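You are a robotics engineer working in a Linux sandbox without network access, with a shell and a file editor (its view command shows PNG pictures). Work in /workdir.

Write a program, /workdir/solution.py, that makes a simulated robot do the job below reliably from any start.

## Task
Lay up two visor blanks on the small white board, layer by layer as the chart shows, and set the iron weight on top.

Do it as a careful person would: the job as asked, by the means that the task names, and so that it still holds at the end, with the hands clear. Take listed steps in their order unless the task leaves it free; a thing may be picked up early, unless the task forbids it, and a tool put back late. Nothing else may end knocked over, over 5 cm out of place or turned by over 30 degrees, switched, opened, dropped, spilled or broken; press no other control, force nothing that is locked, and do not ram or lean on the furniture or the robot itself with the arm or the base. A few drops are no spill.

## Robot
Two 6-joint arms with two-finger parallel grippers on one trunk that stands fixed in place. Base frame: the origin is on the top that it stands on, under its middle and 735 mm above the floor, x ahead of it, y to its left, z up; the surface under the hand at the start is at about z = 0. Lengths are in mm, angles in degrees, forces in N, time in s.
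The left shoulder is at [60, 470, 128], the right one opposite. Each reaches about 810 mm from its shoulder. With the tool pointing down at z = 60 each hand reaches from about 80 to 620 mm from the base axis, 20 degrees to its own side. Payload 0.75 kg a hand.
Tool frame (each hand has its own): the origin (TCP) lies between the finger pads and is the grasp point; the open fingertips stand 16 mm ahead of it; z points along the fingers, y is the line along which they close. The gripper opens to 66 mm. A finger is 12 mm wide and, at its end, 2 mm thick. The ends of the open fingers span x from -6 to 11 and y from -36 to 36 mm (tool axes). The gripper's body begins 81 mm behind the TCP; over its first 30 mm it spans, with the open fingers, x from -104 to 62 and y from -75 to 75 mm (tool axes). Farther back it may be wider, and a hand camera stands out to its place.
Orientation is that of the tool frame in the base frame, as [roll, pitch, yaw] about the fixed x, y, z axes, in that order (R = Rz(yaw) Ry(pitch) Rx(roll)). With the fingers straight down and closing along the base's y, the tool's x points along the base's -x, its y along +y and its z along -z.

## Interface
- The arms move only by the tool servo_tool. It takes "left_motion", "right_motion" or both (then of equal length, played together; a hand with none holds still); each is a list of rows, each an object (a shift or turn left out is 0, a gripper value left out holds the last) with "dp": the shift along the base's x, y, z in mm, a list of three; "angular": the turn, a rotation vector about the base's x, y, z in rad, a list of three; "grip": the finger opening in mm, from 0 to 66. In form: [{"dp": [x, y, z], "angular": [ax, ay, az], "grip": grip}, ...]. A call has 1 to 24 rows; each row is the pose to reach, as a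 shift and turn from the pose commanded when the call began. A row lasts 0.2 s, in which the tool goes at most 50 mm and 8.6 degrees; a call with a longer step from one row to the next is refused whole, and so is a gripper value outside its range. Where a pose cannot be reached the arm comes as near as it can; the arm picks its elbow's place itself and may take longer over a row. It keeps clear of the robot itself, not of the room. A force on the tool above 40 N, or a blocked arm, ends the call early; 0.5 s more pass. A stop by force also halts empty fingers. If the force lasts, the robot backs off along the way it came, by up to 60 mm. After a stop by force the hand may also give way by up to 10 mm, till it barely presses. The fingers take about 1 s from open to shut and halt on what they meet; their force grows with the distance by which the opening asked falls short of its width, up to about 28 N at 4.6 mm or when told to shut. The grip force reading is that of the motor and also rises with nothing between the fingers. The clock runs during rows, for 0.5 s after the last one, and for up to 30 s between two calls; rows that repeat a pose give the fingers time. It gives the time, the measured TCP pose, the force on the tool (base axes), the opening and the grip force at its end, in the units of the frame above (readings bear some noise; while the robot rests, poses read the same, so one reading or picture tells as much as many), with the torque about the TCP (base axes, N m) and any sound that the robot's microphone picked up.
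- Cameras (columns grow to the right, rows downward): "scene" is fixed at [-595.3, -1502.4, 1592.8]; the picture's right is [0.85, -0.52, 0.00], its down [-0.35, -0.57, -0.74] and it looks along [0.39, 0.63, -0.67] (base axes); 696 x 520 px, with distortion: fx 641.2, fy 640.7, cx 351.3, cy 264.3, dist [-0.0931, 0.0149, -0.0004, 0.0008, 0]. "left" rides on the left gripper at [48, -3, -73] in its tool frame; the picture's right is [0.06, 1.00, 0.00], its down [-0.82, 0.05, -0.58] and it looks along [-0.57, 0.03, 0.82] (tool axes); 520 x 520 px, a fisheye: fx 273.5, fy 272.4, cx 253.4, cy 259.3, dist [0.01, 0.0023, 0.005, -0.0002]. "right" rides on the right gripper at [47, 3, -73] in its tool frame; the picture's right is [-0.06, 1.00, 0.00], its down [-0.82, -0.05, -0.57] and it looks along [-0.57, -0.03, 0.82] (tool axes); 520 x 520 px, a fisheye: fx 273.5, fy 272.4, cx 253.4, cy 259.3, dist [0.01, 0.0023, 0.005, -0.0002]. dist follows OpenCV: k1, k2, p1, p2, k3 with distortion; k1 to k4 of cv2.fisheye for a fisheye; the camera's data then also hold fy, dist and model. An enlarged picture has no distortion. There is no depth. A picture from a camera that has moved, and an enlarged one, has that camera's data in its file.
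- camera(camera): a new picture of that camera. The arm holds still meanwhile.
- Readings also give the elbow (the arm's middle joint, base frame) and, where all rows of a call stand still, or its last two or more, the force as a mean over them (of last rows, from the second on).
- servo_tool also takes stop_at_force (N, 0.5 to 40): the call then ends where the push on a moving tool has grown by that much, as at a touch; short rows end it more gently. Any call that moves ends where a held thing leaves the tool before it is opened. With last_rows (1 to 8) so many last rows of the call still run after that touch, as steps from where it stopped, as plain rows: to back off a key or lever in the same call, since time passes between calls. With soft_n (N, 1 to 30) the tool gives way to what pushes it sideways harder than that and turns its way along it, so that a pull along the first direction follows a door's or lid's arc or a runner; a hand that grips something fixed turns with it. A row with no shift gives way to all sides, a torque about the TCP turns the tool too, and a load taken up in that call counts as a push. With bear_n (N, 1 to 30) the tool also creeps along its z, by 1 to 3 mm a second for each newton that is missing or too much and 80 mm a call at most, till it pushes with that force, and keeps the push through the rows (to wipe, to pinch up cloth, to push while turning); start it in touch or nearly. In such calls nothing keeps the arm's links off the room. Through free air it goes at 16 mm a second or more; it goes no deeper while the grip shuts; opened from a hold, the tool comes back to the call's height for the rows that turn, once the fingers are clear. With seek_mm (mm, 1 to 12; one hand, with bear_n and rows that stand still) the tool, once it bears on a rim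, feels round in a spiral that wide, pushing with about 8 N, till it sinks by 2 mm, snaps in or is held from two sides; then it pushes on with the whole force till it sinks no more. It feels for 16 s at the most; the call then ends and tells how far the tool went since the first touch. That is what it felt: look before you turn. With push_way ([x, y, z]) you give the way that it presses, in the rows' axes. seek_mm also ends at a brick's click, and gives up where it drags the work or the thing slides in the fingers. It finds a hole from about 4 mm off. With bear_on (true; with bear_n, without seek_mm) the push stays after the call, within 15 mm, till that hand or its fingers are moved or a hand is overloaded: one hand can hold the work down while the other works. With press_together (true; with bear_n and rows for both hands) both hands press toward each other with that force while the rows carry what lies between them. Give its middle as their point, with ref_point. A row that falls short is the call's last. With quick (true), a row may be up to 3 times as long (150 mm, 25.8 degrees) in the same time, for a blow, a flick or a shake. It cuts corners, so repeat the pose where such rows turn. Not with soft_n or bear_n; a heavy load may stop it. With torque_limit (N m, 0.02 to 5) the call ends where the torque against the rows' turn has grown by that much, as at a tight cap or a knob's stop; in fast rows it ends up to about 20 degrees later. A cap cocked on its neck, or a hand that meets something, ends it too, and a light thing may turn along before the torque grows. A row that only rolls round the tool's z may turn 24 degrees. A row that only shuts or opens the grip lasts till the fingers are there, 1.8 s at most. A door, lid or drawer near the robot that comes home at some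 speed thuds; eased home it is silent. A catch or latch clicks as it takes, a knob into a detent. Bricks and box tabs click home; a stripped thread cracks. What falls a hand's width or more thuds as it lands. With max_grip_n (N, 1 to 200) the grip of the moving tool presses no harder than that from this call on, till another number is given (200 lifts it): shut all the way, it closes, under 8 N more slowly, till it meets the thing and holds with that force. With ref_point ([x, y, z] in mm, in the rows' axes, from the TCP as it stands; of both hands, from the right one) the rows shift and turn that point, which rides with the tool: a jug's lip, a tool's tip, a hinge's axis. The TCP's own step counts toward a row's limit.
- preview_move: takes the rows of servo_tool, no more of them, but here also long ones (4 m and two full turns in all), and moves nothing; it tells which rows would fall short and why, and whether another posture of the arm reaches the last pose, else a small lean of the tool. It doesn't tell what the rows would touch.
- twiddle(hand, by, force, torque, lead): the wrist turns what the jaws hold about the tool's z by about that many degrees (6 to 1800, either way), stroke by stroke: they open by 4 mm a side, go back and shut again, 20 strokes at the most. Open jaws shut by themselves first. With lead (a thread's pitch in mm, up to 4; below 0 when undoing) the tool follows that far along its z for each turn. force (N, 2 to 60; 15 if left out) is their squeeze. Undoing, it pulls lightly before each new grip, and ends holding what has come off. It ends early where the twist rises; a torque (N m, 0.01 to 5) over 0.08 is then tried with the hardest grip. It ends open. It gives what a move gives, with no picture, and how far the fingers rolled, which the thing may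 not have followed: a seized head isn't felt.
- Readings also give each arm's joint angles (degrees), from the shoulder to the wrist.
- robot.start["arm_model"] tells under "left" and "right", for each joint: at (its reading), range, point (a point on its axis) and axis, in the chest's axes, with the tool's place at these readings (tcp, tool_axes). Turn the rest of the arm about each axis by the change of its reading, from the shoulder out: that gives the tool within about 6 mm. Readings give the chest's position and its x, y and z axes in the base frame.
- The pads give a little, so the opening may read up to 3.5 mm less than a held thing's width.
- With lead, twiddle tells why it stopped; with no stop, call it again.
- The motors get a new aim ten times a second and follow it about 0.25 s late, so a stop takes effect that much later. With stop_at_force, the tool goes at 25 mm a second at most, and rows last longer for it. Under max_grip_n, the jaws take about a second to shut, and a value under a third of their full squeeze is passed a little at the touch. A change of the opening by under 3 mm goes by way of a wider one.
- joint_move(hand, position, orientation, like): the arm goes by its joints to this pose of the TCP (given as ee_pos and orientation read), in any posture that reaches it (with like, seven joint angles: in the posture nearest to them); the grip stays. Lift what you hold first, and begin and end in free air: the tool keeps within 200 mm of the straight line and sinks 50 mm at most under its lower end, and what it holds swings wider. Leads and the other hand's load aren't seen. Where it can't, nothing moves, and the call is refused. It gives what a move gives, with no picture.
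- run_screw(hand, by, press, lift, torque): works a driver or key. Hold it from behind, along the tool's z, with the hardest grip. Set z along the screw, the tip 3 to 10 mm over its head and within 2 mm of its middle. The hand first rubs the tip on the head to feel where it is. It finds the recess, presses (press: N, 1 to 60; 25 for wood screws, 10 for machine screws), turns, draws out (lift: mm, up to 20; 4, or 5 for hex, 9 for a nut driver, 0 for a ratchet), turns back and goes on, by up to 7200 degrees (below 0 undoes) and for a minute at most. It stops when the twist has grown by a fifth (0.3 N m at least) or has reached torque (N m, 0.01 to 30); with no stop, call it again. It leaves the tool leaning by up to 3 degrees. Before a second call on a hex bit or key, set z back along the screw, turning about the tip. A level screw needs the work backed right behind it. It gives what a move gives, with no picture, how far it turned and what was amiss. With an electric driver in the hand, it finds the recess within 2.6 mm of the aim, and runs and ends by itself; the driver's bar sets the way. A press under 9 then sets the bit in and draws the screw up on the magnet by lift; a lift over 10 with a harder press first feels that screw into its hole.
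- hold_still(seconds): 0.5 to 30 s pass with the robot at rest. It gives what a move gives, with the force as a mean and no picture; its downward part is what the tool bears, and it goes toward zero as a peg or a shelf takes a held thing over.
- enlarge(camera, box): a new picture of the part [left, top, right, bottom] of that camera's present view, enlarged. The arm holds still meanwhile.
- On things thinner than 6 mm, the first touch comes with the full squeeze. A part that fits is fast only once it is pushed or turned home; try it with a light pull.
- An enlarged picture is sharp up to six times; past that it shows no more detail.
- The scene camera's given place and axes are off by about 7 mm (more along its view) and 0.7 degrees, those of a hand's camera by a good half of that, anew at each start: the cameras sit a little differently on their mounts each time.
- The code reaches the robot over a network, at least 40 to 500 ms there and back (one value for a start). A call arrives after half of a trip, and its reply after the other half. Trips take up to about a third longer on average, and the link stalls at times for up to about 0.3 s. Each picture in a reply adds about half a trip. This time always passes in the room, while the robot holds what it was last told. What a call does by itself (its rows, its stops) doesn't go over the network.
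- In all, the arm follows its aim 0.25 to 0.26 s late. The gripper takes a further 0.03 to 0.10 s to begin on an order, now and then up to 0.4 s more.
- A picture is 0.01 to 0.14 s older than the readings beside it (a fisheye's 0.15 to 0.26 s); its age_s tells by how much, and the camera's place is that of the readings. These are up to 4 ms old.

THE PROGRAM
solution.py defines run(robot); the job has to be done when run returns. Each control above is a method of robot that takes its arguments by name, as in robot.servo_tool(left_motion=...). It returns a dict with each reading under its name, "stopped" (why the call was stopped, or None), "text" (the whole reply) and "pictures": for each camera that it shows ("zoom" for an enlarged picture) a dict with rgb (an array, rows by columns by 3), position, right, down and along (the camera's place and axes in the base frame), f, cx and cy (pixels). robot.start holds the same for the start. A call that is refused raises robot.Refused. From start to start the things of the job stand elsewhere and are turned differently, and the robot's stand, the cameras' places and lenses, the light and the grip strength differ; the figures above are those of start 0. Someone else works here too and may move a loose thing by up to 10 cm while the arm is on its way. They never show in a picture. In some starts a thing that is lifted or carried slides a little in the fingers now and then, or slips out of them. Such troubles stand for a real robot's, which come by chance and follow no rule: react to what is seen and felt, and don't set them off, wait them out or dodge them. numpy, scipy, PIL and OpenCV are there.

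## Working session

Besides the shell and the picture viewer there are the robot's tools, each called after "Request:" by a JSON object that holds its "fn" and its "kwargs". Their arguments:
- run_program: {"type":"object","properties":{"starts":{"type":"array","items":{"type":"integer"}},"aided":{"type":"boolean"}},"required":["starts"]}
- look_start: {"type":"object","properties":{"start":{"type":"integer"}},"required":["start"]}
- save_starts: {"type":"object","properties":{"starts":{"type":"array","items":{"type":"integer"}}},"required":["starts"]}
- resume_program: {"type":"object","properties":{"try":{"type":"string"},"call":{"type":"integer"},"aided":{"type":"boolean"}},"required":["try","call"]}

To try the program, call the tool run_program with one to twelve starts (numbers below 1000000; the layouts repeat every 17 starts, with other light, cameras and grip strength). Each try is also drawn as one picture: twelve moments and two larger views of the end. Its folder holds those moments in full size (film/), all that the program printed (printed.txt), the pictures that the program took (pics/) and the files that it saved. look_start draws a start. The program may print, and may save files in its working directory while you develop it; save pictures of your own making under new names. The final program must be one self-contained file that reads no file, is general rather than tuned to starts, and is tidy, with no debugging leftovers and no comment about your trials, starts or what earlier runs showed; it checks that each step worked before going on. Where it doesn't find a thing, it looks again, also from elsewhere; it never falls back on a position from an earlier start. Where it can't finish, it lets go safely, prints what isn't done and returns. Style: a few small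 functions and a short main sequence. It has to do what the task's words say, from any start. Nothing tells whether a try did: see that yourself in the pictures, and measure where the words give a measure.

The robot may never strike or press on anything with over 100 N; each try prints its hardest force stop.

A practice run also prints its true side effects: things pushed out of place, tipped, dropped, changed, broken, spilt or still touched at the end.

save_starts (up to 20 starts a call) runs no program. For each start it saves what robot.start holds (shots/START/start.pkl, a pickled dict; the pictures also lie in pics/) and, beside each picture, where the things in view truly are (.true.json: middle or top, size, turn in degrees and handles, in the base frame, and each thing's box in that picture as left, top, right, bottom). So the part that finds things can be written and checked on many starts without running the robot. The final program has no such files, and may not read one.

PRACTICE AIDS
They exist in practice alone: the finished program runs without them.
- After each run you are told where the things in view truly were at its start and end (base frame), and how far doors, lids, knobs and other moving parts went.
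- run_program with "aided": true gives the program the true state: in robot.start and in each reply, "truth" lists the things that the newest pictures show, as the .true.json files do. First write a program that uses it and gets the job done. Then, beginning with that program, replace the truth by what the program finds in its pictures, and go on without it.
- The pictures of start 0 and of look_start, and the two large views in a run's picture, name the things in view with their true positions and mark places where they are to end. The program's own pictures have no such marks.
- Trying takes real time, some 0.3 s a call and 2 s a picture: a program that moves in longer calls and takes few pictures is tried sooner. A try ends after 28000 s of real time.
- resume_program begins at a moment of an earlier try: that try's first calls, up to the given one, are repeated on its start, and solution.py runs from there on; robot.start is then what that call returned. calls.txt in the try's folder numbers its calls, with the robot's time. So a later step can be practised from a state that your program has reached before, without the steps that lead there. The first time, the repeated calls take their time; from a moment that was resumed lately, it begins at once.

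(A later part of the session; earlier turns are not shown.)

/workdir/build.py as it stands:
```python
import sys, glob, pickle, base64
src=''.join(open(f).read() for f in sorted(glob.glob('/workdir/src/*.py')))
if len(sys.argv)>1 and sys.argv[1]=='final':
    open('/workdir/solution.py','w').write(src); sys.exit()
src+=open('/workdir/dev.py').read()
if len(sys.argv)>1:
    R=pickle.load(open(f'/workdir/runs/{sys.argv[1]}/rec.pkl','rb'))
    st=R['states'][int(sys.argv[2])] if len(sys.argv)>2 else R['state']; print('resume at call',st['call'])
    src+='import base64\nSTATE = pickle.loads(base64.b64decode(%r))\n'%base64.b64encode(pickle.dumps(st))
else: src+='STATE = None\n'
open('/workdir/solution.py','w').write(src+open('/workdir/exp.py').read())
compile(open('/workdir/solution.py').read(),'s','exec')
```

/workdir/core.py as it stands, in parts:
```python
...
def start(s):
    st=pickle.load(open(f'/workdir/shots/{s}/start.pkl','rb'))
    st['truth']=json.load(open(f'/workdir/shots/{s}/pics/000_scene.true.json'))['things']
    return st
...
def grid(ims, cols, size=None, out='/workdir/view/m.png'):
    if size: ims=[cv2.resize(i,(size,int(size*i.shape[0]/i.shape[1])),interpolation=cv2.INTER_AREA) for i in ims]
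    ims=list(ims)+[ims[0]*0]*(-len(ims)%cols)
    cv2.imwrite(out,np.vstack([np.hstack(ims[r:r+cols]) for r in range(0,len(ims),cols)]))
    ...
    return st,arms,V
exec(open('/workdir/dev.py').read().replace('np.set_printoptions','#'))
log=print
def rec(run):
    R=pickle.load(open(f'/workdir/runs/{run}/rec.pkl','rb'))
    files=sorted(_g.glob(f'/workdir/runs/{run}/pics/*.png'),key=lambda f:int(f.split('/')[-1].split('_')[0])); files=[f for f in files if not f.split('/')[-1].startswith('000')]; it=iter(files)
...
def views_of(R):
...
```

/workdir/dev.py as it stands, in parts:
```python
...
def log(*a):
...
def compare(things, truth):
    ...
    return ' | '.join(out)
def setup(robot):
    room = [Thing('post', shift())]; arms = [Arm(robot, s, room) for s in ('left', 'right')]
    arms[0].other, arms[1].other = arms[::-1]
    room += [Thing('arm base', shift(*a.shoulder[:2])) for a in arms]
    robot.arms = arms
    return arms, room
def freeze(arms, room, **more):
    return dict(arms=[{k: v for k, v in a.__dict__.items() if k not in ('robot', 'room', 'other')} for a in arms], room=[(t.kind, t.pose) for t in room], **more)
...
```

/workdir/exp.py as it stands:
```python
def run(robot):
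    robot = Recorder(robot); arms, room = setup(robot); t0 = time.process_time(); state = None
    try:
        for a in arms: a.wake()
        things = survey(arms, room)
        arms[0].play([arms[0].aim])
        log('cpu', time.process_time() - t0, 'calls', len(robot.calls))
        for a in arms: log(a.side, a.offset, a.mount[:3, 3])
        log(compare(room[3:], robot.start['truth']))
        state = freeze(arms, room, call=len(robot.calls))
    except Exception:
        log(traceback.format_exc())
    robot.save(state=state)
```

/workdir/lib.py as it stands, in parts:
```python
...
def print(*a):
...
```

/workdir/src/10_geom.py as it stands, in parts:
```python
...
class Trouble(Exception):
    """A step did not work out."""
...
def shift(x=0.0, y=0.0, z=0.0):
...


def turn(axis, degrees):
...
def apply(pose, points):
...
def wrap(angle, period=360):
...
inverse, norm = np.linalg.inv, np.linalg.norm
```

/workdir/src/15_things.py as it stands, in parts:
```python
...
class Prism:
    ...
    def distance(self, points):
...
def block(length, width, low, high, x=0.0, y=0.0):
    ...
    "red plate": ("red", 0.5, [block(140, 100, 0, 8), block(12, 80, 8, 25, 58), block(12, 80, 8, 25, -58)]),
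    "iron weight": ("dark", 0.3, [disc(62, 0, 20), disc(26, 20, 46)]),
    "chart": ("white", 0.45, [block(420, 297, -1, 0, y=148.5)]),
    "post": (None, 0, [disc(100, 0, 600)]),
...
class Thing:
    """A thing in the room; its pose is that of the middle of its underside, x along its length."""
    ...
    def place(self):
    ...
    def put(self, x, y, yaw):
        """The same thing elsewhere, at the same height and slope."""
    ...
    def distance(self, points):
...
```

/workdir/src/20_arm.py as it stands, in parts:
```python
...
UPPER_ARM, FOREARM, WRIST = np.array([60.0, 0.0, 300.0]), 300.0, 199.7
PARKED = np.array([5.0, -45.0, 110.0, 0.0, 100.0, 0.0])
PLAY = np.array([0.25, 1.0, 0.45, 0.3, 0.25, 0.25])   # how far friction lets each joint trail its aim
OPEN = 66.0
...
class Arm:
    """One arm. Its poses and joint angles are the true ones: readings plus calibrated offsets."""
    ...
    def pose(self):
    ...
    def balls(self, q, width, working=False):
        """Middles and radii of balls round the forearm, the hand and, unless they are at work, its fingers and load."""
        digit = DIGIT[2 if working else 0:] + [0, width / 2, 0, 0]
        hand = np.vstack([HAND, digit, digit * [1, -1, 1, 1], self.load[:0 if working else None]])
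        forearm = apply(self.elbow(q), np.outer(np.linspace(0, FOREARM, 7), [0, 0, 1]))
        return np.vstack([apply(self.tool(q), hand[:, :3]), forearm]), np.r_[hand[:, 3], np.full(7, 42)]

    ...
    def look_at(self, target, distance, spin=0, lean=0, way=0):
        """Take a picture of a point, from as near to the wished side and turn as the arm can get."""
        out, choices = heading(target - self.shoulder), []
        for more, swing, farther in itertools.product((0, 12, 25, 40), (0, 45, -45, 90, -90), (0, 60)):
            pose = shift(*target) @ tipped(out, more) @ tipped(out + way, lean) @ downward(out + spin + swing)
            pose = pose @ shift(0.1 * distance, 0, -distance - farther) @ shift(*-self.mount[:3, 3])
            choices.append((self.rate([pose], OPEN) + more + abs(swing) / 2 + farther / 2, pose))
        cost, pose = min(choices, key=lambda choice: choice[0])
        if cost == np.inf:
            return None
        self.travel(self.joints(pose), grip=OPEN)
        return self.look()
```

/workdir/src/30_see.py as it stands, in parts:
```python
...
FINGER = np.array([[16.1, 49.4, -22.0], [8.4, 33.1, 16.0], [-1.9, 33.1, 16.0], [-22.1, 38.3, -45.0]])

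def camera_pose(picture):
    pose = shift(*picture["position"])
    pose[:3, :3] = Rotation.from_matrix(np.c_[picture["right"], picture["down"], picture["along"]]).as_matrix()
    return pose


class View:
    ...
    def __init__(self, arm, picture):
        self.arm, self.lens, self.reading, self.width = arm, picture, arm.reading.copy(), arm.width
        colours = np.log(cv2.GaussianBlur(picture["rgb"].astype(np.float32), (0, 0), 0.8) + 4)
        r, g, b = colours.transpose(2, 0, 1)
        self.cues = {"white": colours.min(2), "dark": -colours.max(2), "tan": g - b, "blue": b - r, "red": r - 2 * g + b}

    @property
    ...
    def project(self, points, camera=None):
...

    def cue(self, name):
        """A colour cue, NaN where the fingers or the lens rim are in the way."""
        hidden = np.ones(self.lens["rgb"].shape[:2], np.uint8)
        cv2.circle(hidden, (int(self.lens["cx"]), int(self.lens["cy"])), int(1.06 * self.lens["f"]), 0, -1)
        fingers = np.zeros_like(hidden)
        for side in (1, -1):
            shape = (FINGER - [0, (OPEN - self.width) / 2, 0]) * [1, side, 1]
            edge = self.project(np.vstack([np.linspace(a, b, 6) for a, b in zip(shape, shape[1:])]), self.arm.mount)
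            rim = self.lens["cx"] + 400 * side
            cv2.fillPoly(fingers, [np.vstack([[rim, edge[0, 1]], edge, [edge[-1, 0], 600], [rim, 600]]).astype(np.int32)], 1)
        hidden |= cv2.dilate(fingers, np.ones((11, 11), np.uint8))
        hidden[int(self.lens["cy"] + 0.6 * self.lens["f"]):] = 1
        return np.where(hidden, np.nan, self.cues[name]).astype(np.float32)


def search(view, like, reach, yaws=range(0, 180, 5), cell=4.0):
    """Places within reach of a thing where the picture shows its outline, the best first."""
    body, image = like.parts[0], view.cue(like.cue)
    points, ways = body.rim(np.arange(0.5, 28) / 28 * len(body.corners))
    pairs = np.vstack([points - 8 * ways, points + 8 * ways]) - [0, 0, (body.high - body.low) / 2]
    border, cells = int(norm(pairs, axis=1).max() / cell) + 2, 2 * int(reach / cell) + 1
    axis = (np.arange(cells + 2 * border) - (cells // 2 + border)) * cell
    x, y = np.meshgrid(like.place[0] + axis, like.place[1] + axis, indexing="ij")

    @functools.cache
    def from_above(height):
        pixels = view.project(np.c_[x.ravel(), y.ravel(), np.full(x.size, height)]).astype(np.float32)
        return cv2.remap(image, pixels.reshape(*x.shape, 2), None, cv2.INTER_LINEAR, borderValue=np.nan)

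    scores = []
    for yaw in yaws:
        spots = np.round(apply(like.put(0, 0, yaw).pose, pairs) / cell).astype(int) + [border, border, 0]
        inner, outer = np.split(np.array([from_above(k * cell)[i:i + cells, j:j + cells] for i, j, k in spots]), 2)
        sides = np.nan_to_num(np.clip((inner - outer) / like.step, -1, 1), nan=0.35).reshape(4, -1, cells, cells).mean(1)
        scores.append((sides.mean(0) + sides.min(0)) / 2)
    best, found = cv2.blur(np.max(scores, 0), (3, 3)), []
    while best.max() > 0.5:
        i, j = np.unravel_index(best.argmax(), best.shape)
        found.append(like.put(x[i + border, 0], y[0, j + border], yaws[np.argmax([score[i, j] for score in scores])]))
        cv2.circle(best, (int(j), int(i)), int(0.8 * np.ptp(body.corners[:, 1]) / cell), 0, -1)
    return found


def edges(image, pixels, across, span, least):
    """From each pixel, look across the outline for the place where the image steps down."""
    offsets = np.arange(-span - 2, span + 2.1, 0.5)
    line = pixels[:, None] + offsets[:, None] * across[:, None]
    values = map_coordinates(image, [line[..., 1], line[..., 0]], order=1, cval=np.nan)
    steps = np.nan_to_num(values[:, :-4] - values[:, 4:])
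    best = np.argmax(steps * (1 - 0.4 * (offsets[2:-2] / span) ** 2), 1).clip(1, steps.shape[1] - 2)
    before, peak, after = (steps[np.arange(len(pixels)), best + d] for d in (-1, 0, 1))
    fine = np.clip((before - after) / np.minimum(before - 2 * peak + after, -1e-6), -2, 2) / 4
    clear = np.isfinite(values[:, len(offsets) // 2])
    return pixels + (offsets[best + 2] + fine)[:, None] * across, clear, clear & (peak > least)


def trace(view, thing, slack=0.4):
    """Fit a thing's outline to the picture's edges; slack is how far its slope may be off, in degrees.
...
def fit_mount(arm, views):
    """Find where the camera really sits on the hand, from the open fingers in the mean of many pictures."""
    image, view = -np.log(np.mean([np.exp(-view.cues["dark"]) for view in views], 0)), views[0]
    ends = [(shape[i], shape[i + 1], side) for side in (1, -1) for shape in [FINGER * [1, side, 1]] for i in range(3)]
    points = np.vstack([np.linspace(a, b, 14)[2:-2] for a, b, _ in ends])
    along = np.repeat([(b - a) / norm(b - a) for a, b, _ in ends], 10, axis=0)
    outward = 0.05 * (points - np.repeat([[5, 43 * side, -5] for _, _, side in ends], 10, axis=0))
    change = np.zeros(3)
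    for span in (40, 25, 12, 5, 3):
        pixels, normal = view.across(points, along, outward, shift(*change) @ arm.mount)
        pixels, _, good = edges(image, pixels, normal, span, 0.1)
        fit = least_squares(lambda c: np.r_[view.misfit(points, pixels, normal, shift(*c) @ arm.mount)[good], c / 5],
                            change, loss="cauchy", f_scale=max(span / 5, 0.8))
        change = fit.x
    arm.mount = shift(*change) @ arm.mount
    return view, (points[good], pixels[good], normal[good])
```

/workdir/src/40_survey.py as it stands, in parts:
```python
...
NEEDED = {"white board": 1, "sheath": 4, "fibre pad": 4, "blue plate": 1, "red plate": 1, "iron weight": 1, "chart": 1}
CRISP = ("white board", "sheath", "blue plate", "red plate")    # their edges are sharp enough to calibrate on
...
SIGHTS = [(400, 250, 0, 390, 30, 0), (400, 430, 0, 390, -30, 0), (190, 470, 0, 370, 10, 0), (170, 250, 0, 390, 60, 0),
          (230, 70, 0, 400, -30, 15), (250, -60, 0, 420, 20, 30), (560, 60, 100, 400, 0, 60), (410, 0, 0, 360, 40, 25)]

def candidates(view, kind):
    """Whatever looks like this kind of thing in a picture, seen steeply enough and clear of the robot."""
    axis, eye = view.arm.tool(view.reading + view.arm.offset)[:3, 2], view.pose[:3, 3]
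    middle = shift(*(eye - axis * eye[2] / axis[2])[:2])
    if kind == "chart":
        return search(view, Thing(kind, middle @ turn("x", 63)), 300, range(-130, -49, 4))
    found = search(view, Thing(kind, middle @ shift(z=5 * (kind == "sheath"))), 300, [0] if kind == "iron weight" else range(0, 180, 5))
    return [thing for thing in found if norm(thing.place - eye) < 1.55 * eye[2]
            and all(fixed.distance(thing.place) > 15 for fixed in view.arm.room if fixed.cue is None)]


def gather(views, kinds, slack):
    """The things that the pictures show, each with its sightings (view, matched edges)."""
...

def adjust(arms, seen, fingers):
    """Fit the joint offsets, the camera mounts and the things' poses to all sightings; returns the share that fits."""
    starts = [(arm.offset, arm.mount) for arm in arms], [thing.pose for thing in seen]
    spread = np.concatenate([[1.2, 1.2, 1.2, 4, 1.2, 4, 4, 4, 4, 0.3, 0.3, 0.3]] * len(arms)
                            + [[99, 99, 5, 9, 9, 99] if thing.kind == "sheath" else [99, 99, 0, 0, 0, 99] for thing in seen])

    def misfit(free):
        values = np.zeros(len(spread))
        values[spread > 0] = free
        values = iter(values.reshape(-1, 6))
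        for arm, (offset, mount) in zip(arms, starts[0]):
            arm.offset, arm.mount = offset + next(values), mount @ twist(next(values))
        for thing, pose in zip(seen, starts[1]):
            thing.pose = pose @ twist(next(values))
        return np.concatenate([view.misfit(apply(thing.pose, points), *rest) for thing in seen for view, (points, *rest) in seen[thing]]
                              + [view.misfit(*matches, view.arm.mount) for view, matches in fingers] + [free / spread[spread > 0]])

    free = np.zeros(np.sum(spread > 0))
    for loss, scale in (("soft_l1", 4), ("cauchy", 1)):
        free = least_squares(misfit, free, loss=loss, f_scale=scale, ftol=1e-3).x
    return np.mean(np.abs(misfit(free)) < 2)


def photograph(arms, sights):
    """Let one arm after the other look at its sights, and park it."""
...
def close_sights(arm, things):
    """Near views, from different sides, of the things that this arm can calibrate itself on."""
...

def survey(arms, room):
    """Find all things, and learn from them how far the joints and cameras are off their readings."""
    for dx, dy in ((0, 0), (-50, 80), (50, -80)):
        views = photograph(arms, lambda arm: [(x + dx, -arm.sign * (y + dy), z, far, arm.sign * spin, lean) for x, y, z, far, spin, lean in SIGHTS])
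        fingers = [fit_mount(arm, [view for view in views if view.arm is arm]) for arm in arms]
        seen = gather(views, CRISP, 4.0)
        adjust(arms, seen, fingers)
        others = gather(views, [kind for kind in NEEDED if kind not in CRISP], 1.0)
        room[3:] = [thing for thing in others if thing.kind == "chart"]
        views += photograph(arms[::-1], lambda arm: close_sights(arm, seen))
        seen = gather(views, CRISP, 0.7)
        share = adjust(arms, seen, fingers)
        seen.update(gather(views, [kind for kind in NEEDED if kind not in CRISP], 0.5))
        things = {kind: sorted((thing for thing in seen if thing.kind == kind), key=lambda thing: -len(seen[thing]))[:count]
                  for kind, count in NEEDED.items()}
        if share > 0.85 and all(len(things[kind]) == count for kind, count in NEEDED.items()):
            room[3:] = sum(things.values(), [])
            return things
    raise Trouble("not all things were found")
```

```bash
cd /workdir && cat > t7.py <<'E'
exec(open('/workdir/core.py').read())
import sys,time
ims=[]
for run in sys.argv[1:]:
    R=rec(run); arms,room,V=views_of(R)
    first=V[:16]; n=next((i for i in range(17,len(V)) if V[i].arm.side=='left' and abs(V[i].pose[2,3]-390)<45),len(V)); V=V[:n]
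    fingers=[fit_mount(a,[v for v in first if v.arm is a]) for a in arms]
    seen=gather(first,CRISP,4.); print(adjust(arms,seen,fingers),[a.offset for a in arms]); print(compare(seen,R['start']['truth']),[len(s) for s in seen.values()])
    seen=gather(V,CRISP,.7); print(adjust(arms,seen,fingers),[a.offset for a in arms]); print(compare(seen,R['start']['truth']),[len(s) for s in seen.values()])
    o=gather(V,[k for k in NEEDED if k not in CRISP],.5); print(compare(o,R['start']['truth']),[len(s) for s in o.values()])
    Y0=min(t['centre'][1] for t in R['start']['truth'] if 'sheath' in t['name'])
    for v in (V[1],V[2],V[3],V[11]):
        im=v.lens['rgb'][:,:,::-1].copy()
        for c,col in((380,(0,255,0)),(400,(0,255,255))):
            for p in v.project(np.linspace([-100,Y0+c,0],[750,Y0+c,0],40)): cv2.circle(im,tuple(p.round().astype(int)),1,col,-1)
        for p in v.project(np.linspace([750,-600,0],[750,Y0+400,0],40)): cv2.circle(im,tuple(p.round().astype(int)),1,col,-1)
        ims.append(im)
grid(ims,4,480)
E
python3 t7.py 008_start2 007_start4
```

```text
0.9699338544798557 [array([-0.03,  0.8 , -0.99,  0.34,  1.2 , -0.51]), array([ 0.52,  0.03,  0.02, -0.77,  0.19, -1.34])]
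white  [-2.78  1.63  0.  ] 0.1 | sheath [-1.68  3.06  1.45] -0.3 | sheath [-1.14  1.41  3.2 ] 0.1 | sheath [-2.68  0.77  1.69] 0.1 | sheath [-1.32  0.79  5.2 ] 0.2 | sheath [  27.85 -187.21   10.8 ] 5.4 | sheath [  30.03 -281.66    5.81] 3.4 | red pl [-0.05  2.36  0.  ] 0.9 | blue p [-2.6   0.54  0.  ] 0.2 [8, 4, 4, 3, 2, 4, 2, 4, 1]
0.9625098658247829 [array([-0.02,  0.01,  0.  ,  0.23,  0.21, -0.74]), array([ 0.21, -0.3 ,  0.42, -0.75,  0.04, -1.21])]
white  [-1.25 -1.01  0.  ] -0.1 | sheath [0.15 1.25 0.33] -0.1 | sheath [ 0.27 -0.16  0.31] -0.3 | sheath [ 0.86 -0.73  1.41] -0.3 | sheath [1.25 0.22 0.62] 0.3 | sheath [  28.72 -183.15   10.27] 1.1 | sheath [  27.48 -271.63   12.7 ] -3.2 | blue p [-1.68 -0.55  0.  ] -0.1 | red pl [-1.21 -0.04  0.  ] 0.5 [14, 7, 5, 4, 4, 4, 3, 3, 5]
fibre  [-1.54 -1.87  0.  ] -1.5 | fibre  [-2.8  -3.07  0.  ] -1.1 | fibre  [-0.   -8.02  0.  ] -2.3 | fibre  [-0.25 -3.7   0.  ] -1.7 | iron w [173.68 188.47   0.  ] 71.8 | iron w [ 0.21 -1.08  0.  ] 77.1 | iron w [-281.14  404.69    0.  ] 71.1 | fibre  [-178.36   89.98    0.  ] -0.4 | iron w [205.5  480.23   0.  ] 71.0 | iron w [243.24 274.48   0.  ] 61.7 [13, 13, 8, 13, 2, 3, 1, 2, 1, 1]
0.9362694300518135 [array([-0.11,  0.37, -0.16,  0.45,  0.49,  1.33]), array([-0.72,  0.05, -0.28,  3.32, -0.21,  0.96])]
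white  [-2.26  0.24  0.  ] 0.2 | sheath [-0.03  0.55 -3.05] -0.1 | sheath [  24.67 -268.61   11.67] -2.7 | sheath [-0.36 -1.73 -2.22] -0.4 | sheath [-1.35 -1.03 -1.6 ] -0.0 | sheath [-0.37 -1.6   0.23] -0.2 | sheath [  34.72 -176.9    -3.36] 4.2 | blue p [-0.99  2.3   0.  ] 0.6 | red pl [0.42 4.1  0.  ] 0.4 [7, 4, 4, 5, 2, 2, 5, 6, 4]
0.95754534928599 [array([-0.21,  0.03,  0.22,  0.31,  0.3 ,  1.43]), array([-0.69, -0.03, -0.22,  3.17, -0.27,  1.04])]
white  [-0.88  1.96  0.  ] 0.3 | sheath [-0.67  2.32 -0.36] 0.1 | sheath [  26.37 -267.59   11.61] -1.8 | sheath [-0.36  0.31 -0.35] 0.1 | sheath [-0.61 -0.17  0.53] 0.1 | sheath [-0.87  0.8   0.32] 0.0 | sheath [  26.12 -171.95   15.25] -1.5 | blue p [0.15 2.21 0.  ] 0.5 | red pl [1.14 3.52 0.  ] 0.3 [12, 8, 4, 6, 4, 3, 4, 6, 5]
fibre  [-1.25  3.13  0.  ] -0.1 | fibre  [-0.96  2.42  0.  ] 2.2 | fibre  [-0.75  1.26  0.  ] -2.5 | chart [-3.63  2.54  0.  ] 0.2 | fibre  [-0.79  2.71  0.  ] -0.8 | iron w [-194.03  285.83    0.  ] -1.2 | iron w [-0.41  2.88  0.  ] 0.2 | iron w [309.56 300.23   0.  ] -11.2 | iron w [311.81 401.38   0.  ] -0.5 | iron w [-156.02  398.74    0.  ] -1.1 | fibre  [-180.1    91.12    0.  ] -1.1 | fibre  [-175.42  178.89    0.  ] -1.8 [8, 14, 12, 2, 9, 1, 2, 2, 2, 1, 1, 1]
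```

View /workdir/view/m.png

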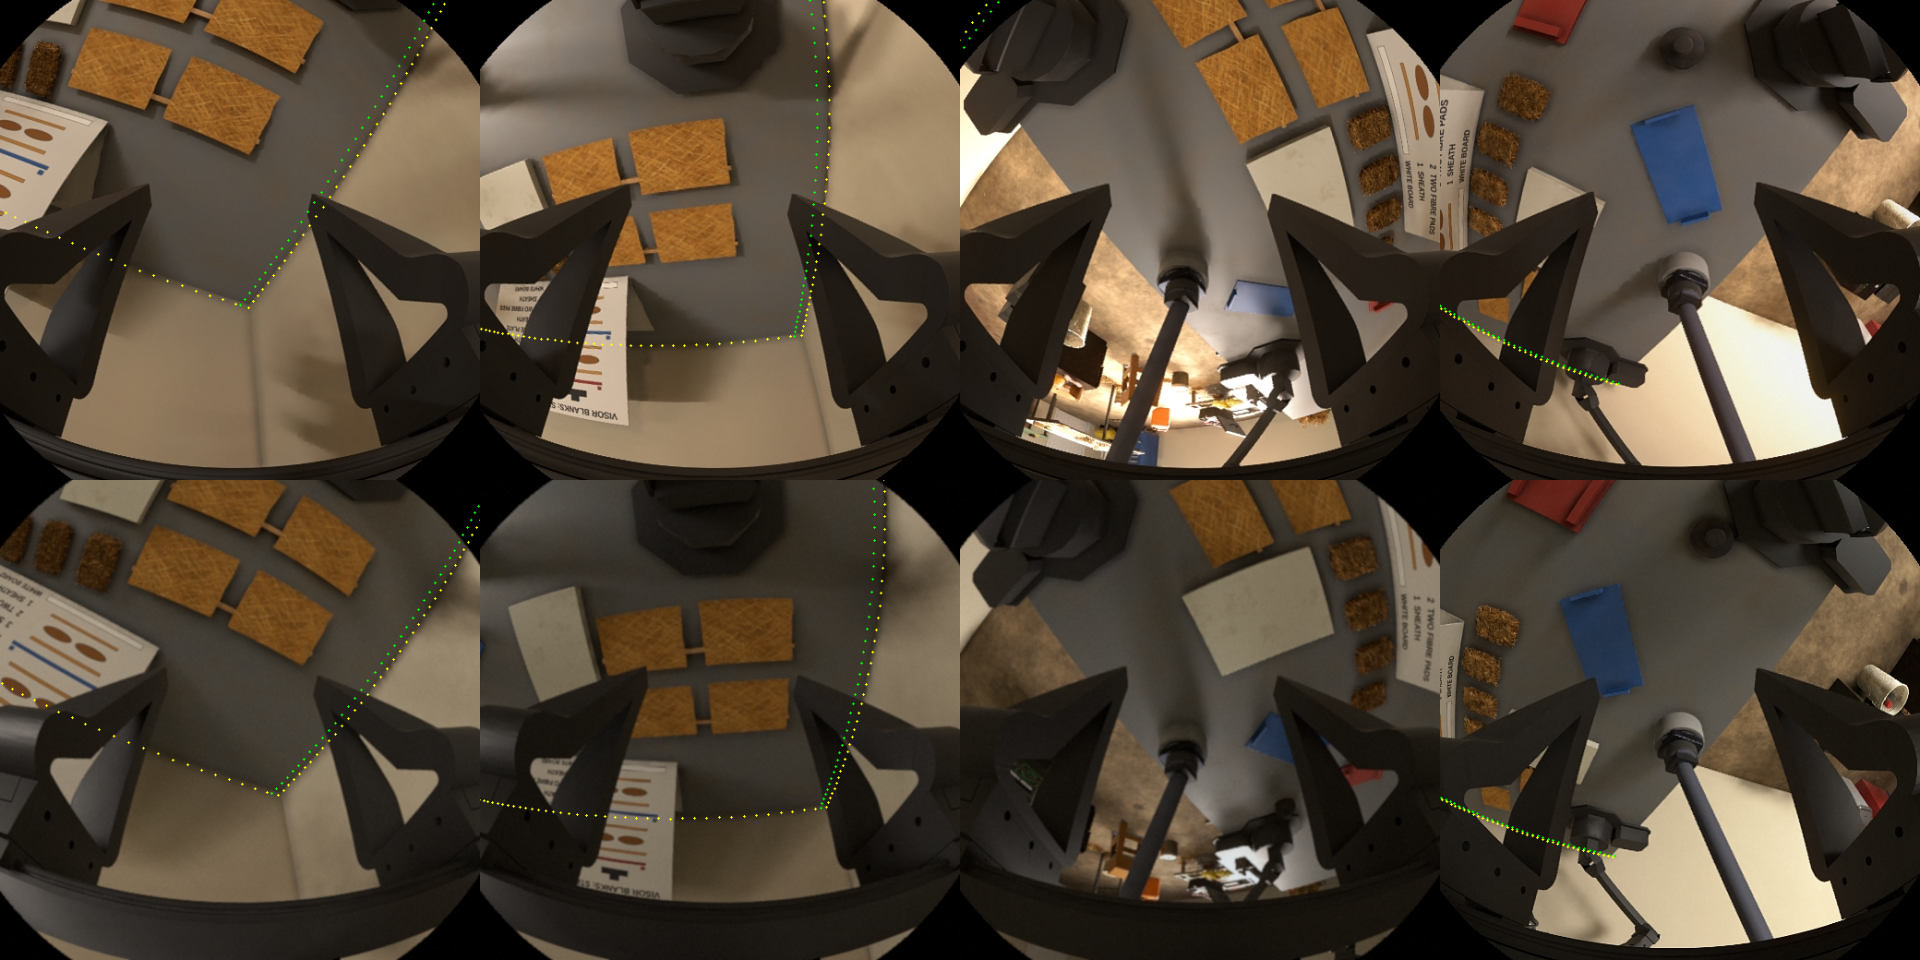

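```bash
cd /workdir && python3 - <<'E'
s=open('/workdir/src/30_see.py').read()
a=s.index('def search'); b=s.index('def edges')
s=s[:a]+'''def from_above(views, cue, x, y, height):
    """A cue on a level grid, blended from the pictures; the near and steep ones count most."""
    total = weights = 0
    points = np.stack([x, y, np.full(x.shape, height)], -1)
    for view in views:
        pixels = view.project(points.reshape(-1, 3)).astype(np.float32).reshape(*x.shape, 2)
        values = cv2.remap(view.cue(cue), pixels, None, cv2.INTER_LINEAR, borderValue=np.nan)
        ray = view.pose[:3, 3] - points
        weight = np.isfinite(values) * ray[..., 2].clip(0) ** 6 / norm(ray, axis=-1) ** 8
        total, weights = total + weight * np.nan_to_num(values), weights + weight
    return total / np.where(weights > 0, weights, np.nan)


def search(views, like, reach, yaws=range(0, 180, 5), cell=4.0):
    """Places within reach of a thing where the pictures show its outline, the best first."""
    body = like.parts[0]
    points, ways = body.rim(np.arange(0.5, 28) / 28 * len(body.corners))
    probes = np.vstack([points - 8 * ways, points + 8 * ways, points[7:14] * [1, 0, 1]]) - [0, 0, (body.high - body.low) / 2]
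    border, cells = int(norm(probes, axis=1).max() / cell) + 2, 2 * int(reach / cell) + 1
    axis = (np.arange(cells + 2 * border) - (cells // 2 + border)) * cell
    x, y = np.meshgrid(like.place[0] + axis, like.place[1] + axis, indexing="ij")
    level = functools.cache(lambda k: from_above(views, like.cue, x, y, k * cell).astype(np.float32))
    scores = []
    for yaw in yaws:
        spots = np.round(apply(like.put(0, 0, yaw).pose, probes) / cell).astype(int) + [border, border, 0]
        inner, outer, middle = np.split(np.array([level(k)[i:i + cells, j:j + cells] for i, j, k in spots]), [28, 56])
        sides = np.nan_to_num(np.clip((inner - outer) / like.step, -1, 1), nan=0.35).reshape(4, -1, cells, cells).mean(1)
        if like.kind == "chart":                # its top stands against a pale wall
            sides = sides[[0, 2, 3]]
        if like.kind == "sheath":               # two pads in a row have its outline, but a gap between them
            sides[0] = np.fmin(sides[0], 1.6 - (np.fmax.reduce(middle) - np.fmin.reduce(middle)) / like.step)
        scores.append((sides.mean(0) + sides.min(0)) / 2)
    best, found = cv2.blur(np.max(scores, 0), (3, 3)), []
    while best.max() > 0.5:
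        i, j = np.unravel_index(best.argmax(), best.shape)
        found.append(like.put(x[i + border, 0], y[0, j + border], yaws[np.argmax([score[i, j] for score in scores])]))
        found[-1].score = best.max()
        cv2.circle(best, (int(j), int(i)), int(0.8 * np.ptp(body.corners[:, 1]) / cell), 0, -1)
    return found


'''+s[b:]
a=s.index('    def cue(self, name)'); b=s.index('def from_above')
s=s[:a]+'''    def hidden(self):
        """Where the fingers, the hand or the rim of the lens are in the way."""
        lens = self.lens
        rim, fingers = np.ones(lens["rgb"].shape[:2], np.uint8), np.zeros(lens["rgb"].shape[:2], np.uint8)
        cv2.circle(rim, (int(lens["cx"]), int(lens["cy"])), int(1.06 * lens["f"]), 0, -1)
        rim[int(lens["cy"] + 0.6 * lens["f"]):] = 1
        for side in (1, -1):
            shape = (FINGER - [0, (OPEN - self.width) / 2, 0]) * [1, side, 1]
            edge = self.project(np.vstack([np.linspace(a, b, 6) for a, b in zip(shape, shape[1:])]), self.arm.mount)
            beyond = lens["cx"] + 400 * side
            cv2.fillPoly(fingers, [np.vstack([[beyond, edge[0, 1]], edge, [edge[-1, 0], 600], [beyond, 600]]).astype(np.int32)], 1)
        return rim | cv2.dilate(fingers, np.ones((11, 11), np.uint8))

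    def cue(self, name):
        """A colour cue, counted from the grey of the table, NaN where it is hidden."""
        if name not in self.cues:
            colours = np.where(self.hidden()[..., None], np.nan, self.colours)
            sample = colours[::8, ::8].reshape(-1, 3)
            sample = sample[np.isfinite(sample[:, 0])]
            grey = np.argsort(np.ptp(sample, axis=1))[:len(sample) // 3]
            self.cues[name] = CUES[name](*(colours - np.median(sample[grey], 0)).transpose(2, 0, 1)).astype(np.float32)
        return self.cues[name]


'''+s[b:]
s=s.replace('''        colours = np.log(cv2.GaussianBlur(picture["rgb"].astype(np.float32), (0, 0), 0.8) + 4)
        r, g, b = colours.transpose(2, 0, 1)
        self.cues = {"white": colours.min(2), "dark": -colours.max(2), "tan": g - b, "blue": b - r, "red": r - 2 * g + b}
''','''        self.colours, self.cues = np.log(cv2.GaussianBlur(picture["rgb"].astype(np.float32), (0, 0), 0.8) + 4), {}
''')
s=s.replace('''

def camera_pose''','''# colour cues, from the logarithms of red, green and blue
CUES = {"white": lambda r, g, b: np.minimum(np.minimum(r, g), b), "dark": lambda r, g, b: -np.maximum(np.maximum(r, g), b),
        "tan": lambda r, g, b: g - b, "blue": lambda r, g, b: b - r, "red": lambda r, g, b: r - 2 * g + b}


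def camera_pose''',1)
s=s.replace('np.mean([np.exp(-view.cues["dark"]) for view in views], 0)','np.mean([np.exp(view.colours.max(2)) for view in views], 0)')
open('/workdir/src/30_see.py','w').write(s)

s=open('/workdir/src/40_survey.py').read()
a=s.index('def candidates'); b=s.index('def adjust')
s=s[:a]+'''def candidates(views, kind, middle, reach):
    """Whatever looks like this kind of thing in the pictures and lies clear of the robot, the likeliest first."""
    if kind == "chart":
        return search(views, Thing(kind, shift(*middle) @ turn("x", 63)), reach, range(-130, -49, 3), 8.0)
    like = Thing(kind, shift(*middle, 5 * (kind == "sheath")))
    return [thing for thing in search(views, like, reach, [0] if kind == "iron weight" else range(0, 180, 5))
            if all(fixed.distance(thing.place) > 15 for fixed in views[0].arm.room if fixed.cue is None)]


def steep(view, thing):
    return norm(thing.place - view.pose[:3, 3]) < 1.6 * view.pose[2, 3]


def gather(views):
    """The crisp things that the pictures show one by one, each with its sightings (view, matched edges)."""
    seen = {}
    for view, kind in itertools.product(views, CRISP):
        for rough in candidates([view], kind, apply(view.pose, [0, -170, 250])[:2], 300):
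            same = [thing for thing in seen if thing.kind == kind and norm(thing.place - rough.place) < 65]
            if same:
                rough = rough.put(*rough.place[:2], same[0].yaw + wrap(rough.yaw - same[0].yaw, 180))
            fitted, matches, share = trace(view, rough, 8 if kind == "sheath" else 4)
            if share > 0.65 and steep(view, rough):
                seen.setdefault(same[0] if same else rough, []).append((view, matches))
    return seen


def sightings(views, thing):
    traced = [(view, *trace(view, thing, 3 if thing.kind == "sheath" else 0.7)) for view in views if steep(view, thing)]
    return [(view, matches) for view, fitted, matches, share in traced if share > 0.65]


'''+s[b:]
a=s.index('def survey')
s=s[:a]+'''def survey(arms, room):
    """Find all things, and learn from them how far the joints and cameras are off their readings."""
    for dx, dy in ((0, 0), (-50, 80), (50, -80)):
        views = photograph(arms, lambda arm: [(x + dx, -arm.sign * (y + dy), z, far, arm.sign * spin, lean) for x, y, z, far, spin, lean in SIGHTS])
        fingers = [fit_mount(arm, [view for view in views if view.arm is arm]) for arm in arms]
        adjust(arms, gather(views), fingers)
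        things = [thing for kind, count in NEEDED.items() for thing in candidates(views, kind, (350, 0), 620)[:count]]
        if len(things) < sum(NEEDED.values()):
            continue
        room[:] = [fixed for fixed in room if fixed.cue is None] + things
        room[0].pose[1, 3] = max(room[0].place[1], max(thing.place[1] for thing in things) + 220)
        crisp = [thing for thing in things if thing.kind in CRISP]
        views += photograph(arms[::-1], lambda arm: close_sights(arm, crisp))
        seen = {thing: sightings(views, thing) for thing in crisp}
        if adjust(arms, seen, fingers) > 0.85 and all(seen.values()):
            return
    raise Trouble("not all things were found")


def set_up(robot):
    """The two arms, and the room that they know of before they have looked."""
    room = []
    arms = [Arm(robot, side, room) for side in ("left", "right")]
    arms[0].other, arms[1].other = arms[::-1]
    room += [Thing("wall", shift(y=arms[0].shoulder[1] + 115)), Thing("wall", shift(x=740) @ turn("z", -90)), Thing("post", shift())]
    room += [Thing("arm base", shift(*arm.shoulder[:2])) for arm in arms]
    return arms, room
'''
open('/workdir/src/40_survey.py','w').write(s)
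s=open('/workdir/src/20_arm.py').read()
s=s.replace("np.r_[hand[:, 3], np.full(7, 42)]","np.r_[hand[:, 3], 80, np.full(6, 42)]").replace("PARKED = np.array([5.0,","PARKED = np.array([0.0,")
s=s.replace("itertools.product((0, 12, 25, 40), (0, 45, -45, 90, -90), (0, 60))","itertools.product((0, -12, 12, 25, 40), (0, 45, -45, 90, -90), (0, 60, -50))").replace("+ more + abs(swing) / 2 + farther / 2","+ abs(more) + abs(swing) / 2 + abs(farther) / 2")
open('/workdir/src/20_arm.py','w').write(s)
s=open('/workdir/dev.py').read()
a=s.index('def setup'); b=s.index('def freeze')
s=s[:a]+'''def setup(robot):
    arms, room = set_up(robot); robot.arms = arms
    return arms, room
'''+s[b:]
open('/workdir/dev.py','w').write(s)
E
cat > t7.py <<'E'
exec(open('/workdir/core.py').read())
import sys,time
ims=[]
for run in sys.argv[1:]:
    R=rec(run); arms,room,V=views_of(R); tr=R['start'].get('truth') or start(int(run.split('start')[1])%17)['truth']
    first=V[:16]; V=V[:28]; t0=time.time()
    fingers=[fit_mount(a,[v for v in first if v.arm is a]) for a in arms]
    seen=gather(first); print(run,time.time()-t0,adjust(arms,seen,fingers),[a.offset for a in arms],[(t.kind[0],len(s)) for t,s in seen.items()],time.time()-t0)
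    things=[]
    for k,n in NEEDED.items():
        c=candidates(first,k,(350,0),620); things+=c[:n]; print('  ',compare(c[:n+1],tr),['%.2f'%t.score for t in c[:n+2]])
    print(time.time()-t0)
    seen={t:sightings(V,t) for t in things if t.kind in CRISP}
    print(adjust(arms,seen,fingers),[a.offset for a in arms]); print(compare(seen,tr),[len(s) for s in seen.values()],time.time()-t0)
    x,y=np.meshgrid(np.arange(700,-50,-4.),np.arange(650,-650,-4.),indexing='ij')
    for cue,h in(('tan',4),('dark',10),('white',8)): ims.append(np.nan_to_num(128+100*from_above(first,cue,x,y,h)).clip(0,255).astype(np.uint8))
grid(ims,3,640)
E
python3 t7.py 008_start2 007_start4
```

```text
008_start2 5.343693017959595 0.9907038512616202 [array([-0.27,  0.58, -0.64,  0.39,  0.92, -0.56]), array([ 0.46,  0.07, -0.12, -0.8 ,  0.17, -1.36])] [('w', 8), ('s', 4), ('s', 5), ('s', 4), ('s', 2), ('r', 4), ('b', 1)] 7.0958569049835205
   white  [-1.  0.  0.] 0.0 ['1.00']
   sheath [-1.11  3.75 -0.51] -5.4 | sheath [-0.61  1.25 -0.51] 0.0 | sheath [-1.86  2.75 -0.51] 5.2 | sheath [-0.36  1.   -0.51] -0.2 ['0.96', '0.94', '0.94', '0.91']
   fibre  [0. 2. 0.] 0.0 | fibre  [0.5 3.  0. ] -5.0 | fibre  [-0.25  5.    0.  ] 5.0 | fibre  [-0.5  4.   0. ] -5.0 ['0.88', '0.87', '0.87', '0.84']
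   blue p [-1.  1.  0.] 2.0 ['0.71']
   red pl [1. 1. 0.] -2.0 ['0.97']
   iron w [ 9. 19.  0.] 71.0 | iron w [-263.  279.    0.] 71.0 ['0.74', '0.56', '0.51']
   chart [0.99 4.68 0.  ] 1.0 ['0.61']
10.230554342269897
0.9839298758217677 [array([ 0.01,  0.05,  0.04,  0.24,  0.27, -0.72]), array([ 0.3 , -0.19,  0.18, -0.75,  0.15, -1.3 ])]
white  [-1.76 -0.24  0.  ] 0.0 | sheath [-0.44  1.38  0.11] -0.1 | sheath [ 0.45 -0.51  0.26] 0.4 | sheath [-0.22  0.04  0.22] -0.2 | sheath [-0.17 -0.81  0.92] -0.5 | blue p [-1.21 -1.12  0.  ] 0.1 | red pl [-0.93  0.52  0.  ] 0.6 [15, 9, 6, 9, 5, 9, 6] 15.260972499847412
007_start4 5.392609596252441 0.9804416403785489 [array([-0.2 ,  0.17, -0.04,  0.42,  0.44,  1.36]), array([-0.75, -0.02, -0.19,  3.29, -0.26,  0.98])] [('w', 7), ('s', 4), ('s', 5), ('s', 2), ('s', 2), ('b', 6), ('r', 4)] 7.411189556121826
   white  [0. 0. 0.] 2.0 ['0.94']
   sheath [-1.11 -0.25 -0.51] 4.6 | sheath [-0.61 -2.75 -0.51] 5.0 | sheath [-1.86 -1.25 -0.51] 0.2 | sheath [-0.36 -3.   -0.51] 4.8 ['0.96', '0.95', '0.94', '0.91']
   fibre  [0. 2. 0.] 5.0 | fibre  [-0.25  1.    0.  ] 5.0 | fibre  [0.5 3.  0. ] 5.0 | fibre  [-0.5  4.   0. ] -5.0 ['0.91', '0.86', '0.85', '0.83']
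   blue p [-1.  2.  0.] -2.0 ['0.76']
   red pl [-1.  4.  0.] -1.0 ['0.97']
   iron w [-190.  284.    0.] -1.0 | iron w [-6. -8.  0.] -1.0 ['0.76', '0.61']
   chart [-2.53 -7.03  0.  ] 2.0 ['0.57']
10.487906694412231
0.9799861973775017 [array([-0.2 , -0.02,  0.23,  0.3 ,  0.33,  1.38]), array([-0.71, -0.1 , -0.08,  3.23, -0.35,  1.01])]
white  [-1.01  2.03  0.  ] 0.3 | sheath [-0.87  2.38 -0.04] 0.0 | sheath [-0.75 -0.2   0.81] 0.1 | sheath [-0.61  0.37  0.21] 0.1 | sheath [-2.29  0.84 -0.3 ] 0.3 | blue p [-0.14  2.46  0.  ] 0.5 | red pl [1.19 3.87 0.  ] 0.5 [16, 9, 4, 11, 5, 12, 6] 15.877187490463257
```

View /workdir/view/m.png

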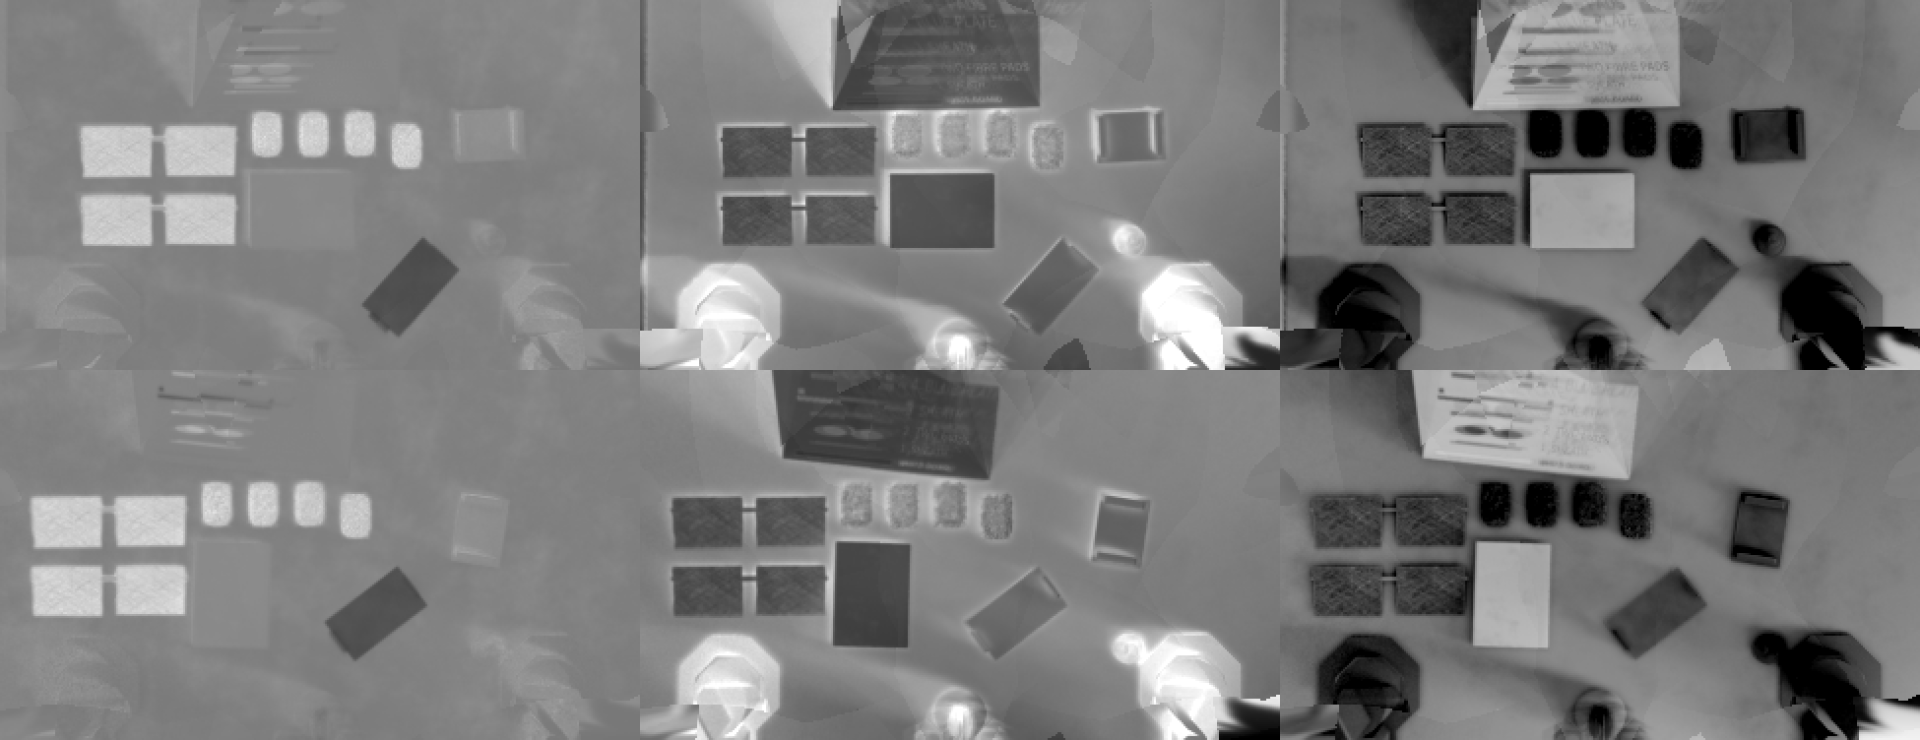

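```bash
cd /workdir && python3 - <<'E'
s=open('/workdir/src/15_things.py').read()
s=s.replace('[block(420, 297, -1, 0, y=148.5)]','[block(420, 40, -1, 0, y=20), block(420, 297, -5, 0, y=148.5)]').replace('"iron weight": ("dark", 0.3,','"iron weight": ("iron", 0.45,')
open('/workdir/src/15_things.py','w').write(s)
s=open('/workdir/src/30_see.py').read()
a=s.index('CUES = '); b=s.index('def camera_pose')
s=s[:a]+'''CUES = {"white": lambda *rgb: np.min(rgb, 0), "iron": lambda *rgb: -np.max(rgb, 0) - 0.4 * np.ptp(rgb, axis=0),
        "tan": lambda r, g, b: g - b, "blue": lambda r, g, b: b - r, "red": lambda r, g, b: r - 2 * g + b}


'''+s[b:]
s=s.replace("# its top stands against a pale wall","# only a strip along its foot is sought")
s=s.replace("int(0.8 * np.ptp(body.corners[:, 1]) / cell)","int(0.8 * np.ptp(body.corners, axis=0).min() / cell)")
open('/workdir/src/30_see.py','w').write(s)
s=open('/workdir/src/40_survey.py').read()
s=s.replace("            if all(fixed.distance","            if thing.place[0] > 30 and all(fixed.distance")
open('/workdir/src/40_survey.py','w').write(s)
E
sed -i "s/('dark',10)/('iron',10)/" t7.py; python3 t7.py 008_start2 007_start4 | grep -E "iron|chart"; python3 build.py
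```

```text
   iron w [ 5. 15.  0.] 71.0 ['0.57']
   chart [ 0.99 -3.32  0.  ] 1.0 | chart [-591.01 -499.32    0.  ] 28.0 ['0.70', '0.53', '0.51']
   chart [-2.53  0.97  0.  ] -1.0 ['0.67']
```

Request:
{"fn": "run_program", "kwargs": {"starts": [2,0], "aided": true}}

```text
start 2: the program ran to its end; ended at 178 s after 73 calls; force stops 0; side effects: none; picture: runs/009_start2/film.png
truly, at the start (base frame, mm): sheath piece middle [255.0, 245.0, 7.0], its own corners [[305.0, 176.0, 12.0], [305.0, 315.0, 12.0], [207.0, 316.0, 1.0], [206.0, 174.0, 1.0]], 100% lying open; sheath piece middle [255.0, 415.0, 7.0], its own corners [[305.0, 345.0, 12.0], [304.0, 485.0, 12.0], [205.0, 485.0, 1.0], [204.0, 344.0, 1.0]], 100% lying open; sheath piece middle [395.0, 245.0, 7.0], its own corners [[445.0, 174.0, 12.0], [443.0, 314.0, 12.0], [346.0, 314.0, 1.0], [346.0, 175.0, 1.0]], 100% lying open; sheath piece middle [395.0, 415.0, 7.0], its own corners [[445.0, 345.0, 12.0], [444.0, 484.0, 12.0], [344.0, 486.0, 1.0], [344.0, 345.0, 1.0]], 100% lying open; fibre pad middle [430.0, 110.0, 7.0]; fibre pad middle [430.0, 15.0, 7.0]; fibre pad middle [430.0, -80.0, 7.0]; fibre pad middle [405.0, -176.0, 7.0]; blue parting plate middle [119.0, -181.0, 11.0], turned 138.0 degrees; red press plate middle [425.0, -345.0, 13.0], turned 92.0 degrees; iron weight middle [213.0, -343.0, 23.0], turned -71.0 degrees; small white board middle [275.0, 40.0, 8.0], turned -90.0 degrees; layer chart middle [581.0, 53.0, 133.0], turned -89.0 degrees
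truly, at the end (base frame, mm): sheath piece middle [255.0, 245.0, 7.0], its own corners [[305.0, 176.0, 12.0], [305.0, 315.0, 12.0], [207.0, 316.0, 1.0], [206.0, 174.0, 1.0]], 100% lying open; sheath piece middle [255.0, 415.0, 7.0], its own corners [[305.0, 345.0, 12.0], [304.0, 485.0, 12.0], [205.0, 485.0, 1.0], [204.0, 344.0, 1.0]], 100% lying open; sheath piece middle [395.0, 245.0, 7.0], its own corners [[445.0, 174.0, 12.0], [443.0, 314.0, 12.0], [346.0, 314.0, 1.0], [346.0, 175.0, 1.0]], 100% lying open; sheath piece middle [395.0, 415.0, 7.0], its own corners [[445.0, 345.0, 12.0], [444.0, 484.0, 12.0], [344.0, 486.0, 1.0], [344.0, 345.0, 1.0]], 100% lying open; fibre pad middle [430.0, 110.0, 7.0]; fibre pad middle [430.0, 15.0, 7.0]; fibre pad middle [430.0, -80.0, 7.0]; fibre pad middle [405.0, -176.0, 7.0]; blue parting plate middle [119.0, -181.0, 11.0], turned 138.0 degrees; red press plate middle [425.0, -345.0, 13.0], turned 92.0 degrees; iron weight middle [213.0, -343.0, 23.0], turned -71.0 degrees; small white board middle [275.0, 40.0, 8.0], turned -90.0 degrees

start 0: the program ran to its end; ended at 45 s after 20 calls; force stops 0; side effects: none; picture: runs/009_start0/film.png
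truly, at the start (base frame, mm): sheath piece middle [255.0, 195.0, 7.0], its own corners [[305.0, 126.0, 12.0], [305.0, 265.0, 12.0], [207.0, 266.0, 1.0], [206.0, 124.0, 1.0]], 100% lying open; sheath piece middle [255.0, 365.0, 7.0], its own corners [[305.0, 295.0, 12.0], [304.0, 435.0, 12.0], [205.0, 435.0, 1.0], [204.0, 294.0, 1.0]], 100% lying open; sheath piece middle [395.0, 195.0, 7.0], its own corners [[445.0, 124.0, 12.0], [443.0, 264.0, 12.0], [346.0, 264.0, 1.0], [346.0, 125.0, 1.0]], 100% lying open; sheath piece middle [395.0, 365.0, 7.0], its own corners [[445.0, 295.0, 12.0], [444.0, 434.0, 12.0], [344.0, 436.0, 1.0], [344.0, 295.0, 1.0]], 100% lying open; fibre pad middle [430.0, 60.0, 7.0]; fibre pad middle [430.0, -35.0, 7.0]; fibre pad middle [430.0, -130.0, 7.0]; fibre pad middle [405.0, -226.0, 7.0]; blue parting plate middle [223.0, -291.0, 11.0], turned 19.0 degrees; red press plate middle [447.0, -337.0, 13.0], turned 80.0 degrees; iron weight middle [222.0, -450.0, 23.0], turned -136.0 degrees; small white board middle [214.0, -32.0, 8.0], turned -119.0 degrees; layer chart middle [616.0, -23.0, 133.0], turned -89.0 degrees
truly, at the end (base frame, mm): sheath piece middle [255.0, 195.0, 7.0], its own corners [[305.0, 126.0, 12.0], [305.0, 265.0, 12.0], [207.0, 266.0, 1.0], [206.0, 124.0, 1.0]], 100% lying open; sheath piece middle [255.0, 365.0, 7.0], its own corners [[305.0, 295.0, 12.0], [304.0, 435.0, 12.0], [205.0, 435.0, 1.0], [204.0, 294.0, 1.0]], 100% lying open; sheath piece middle [395.0, 195.0, 7.0], its own corners [[445.0, 124.0, 12.0], [443.0, 264.0, 12.0], [346.0, 264.0, 1.0], [346.0, 125.0, 1.0]], 100% lying open; sheath piece middle [395.0, 365.0, 7.0], its own corners [[445.0, 295.0, 12.0], [444.0, 434.0, 12.0], [344.0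, 436.0, 1.0], [344.0, 295.0, 1.0]], 100% lying open; fibre pad middle [430.0, 60.0, 7.0]; fibre pad middle [430.0, -35.0, 7.0]; fibre pad middle [430.0, -130.0, 7.0]; fibre pad middle [405.0, -226.0, 7.0]; blue parting plate middle [223.0, -291.0, 11.0], turned 19.0 degrees; red press plate middle [447.0, -337.0, 13.0], turned 80.0 degrees; iron weight middle [222.0, -450.0, 23.0], turned -136.0 degrees; small white board middle [214.0, -32.0, 8.0], turned -119.0 degrees; layer chart middle [616.0, -23.0, 133.0], turned -89.0 degrees
```

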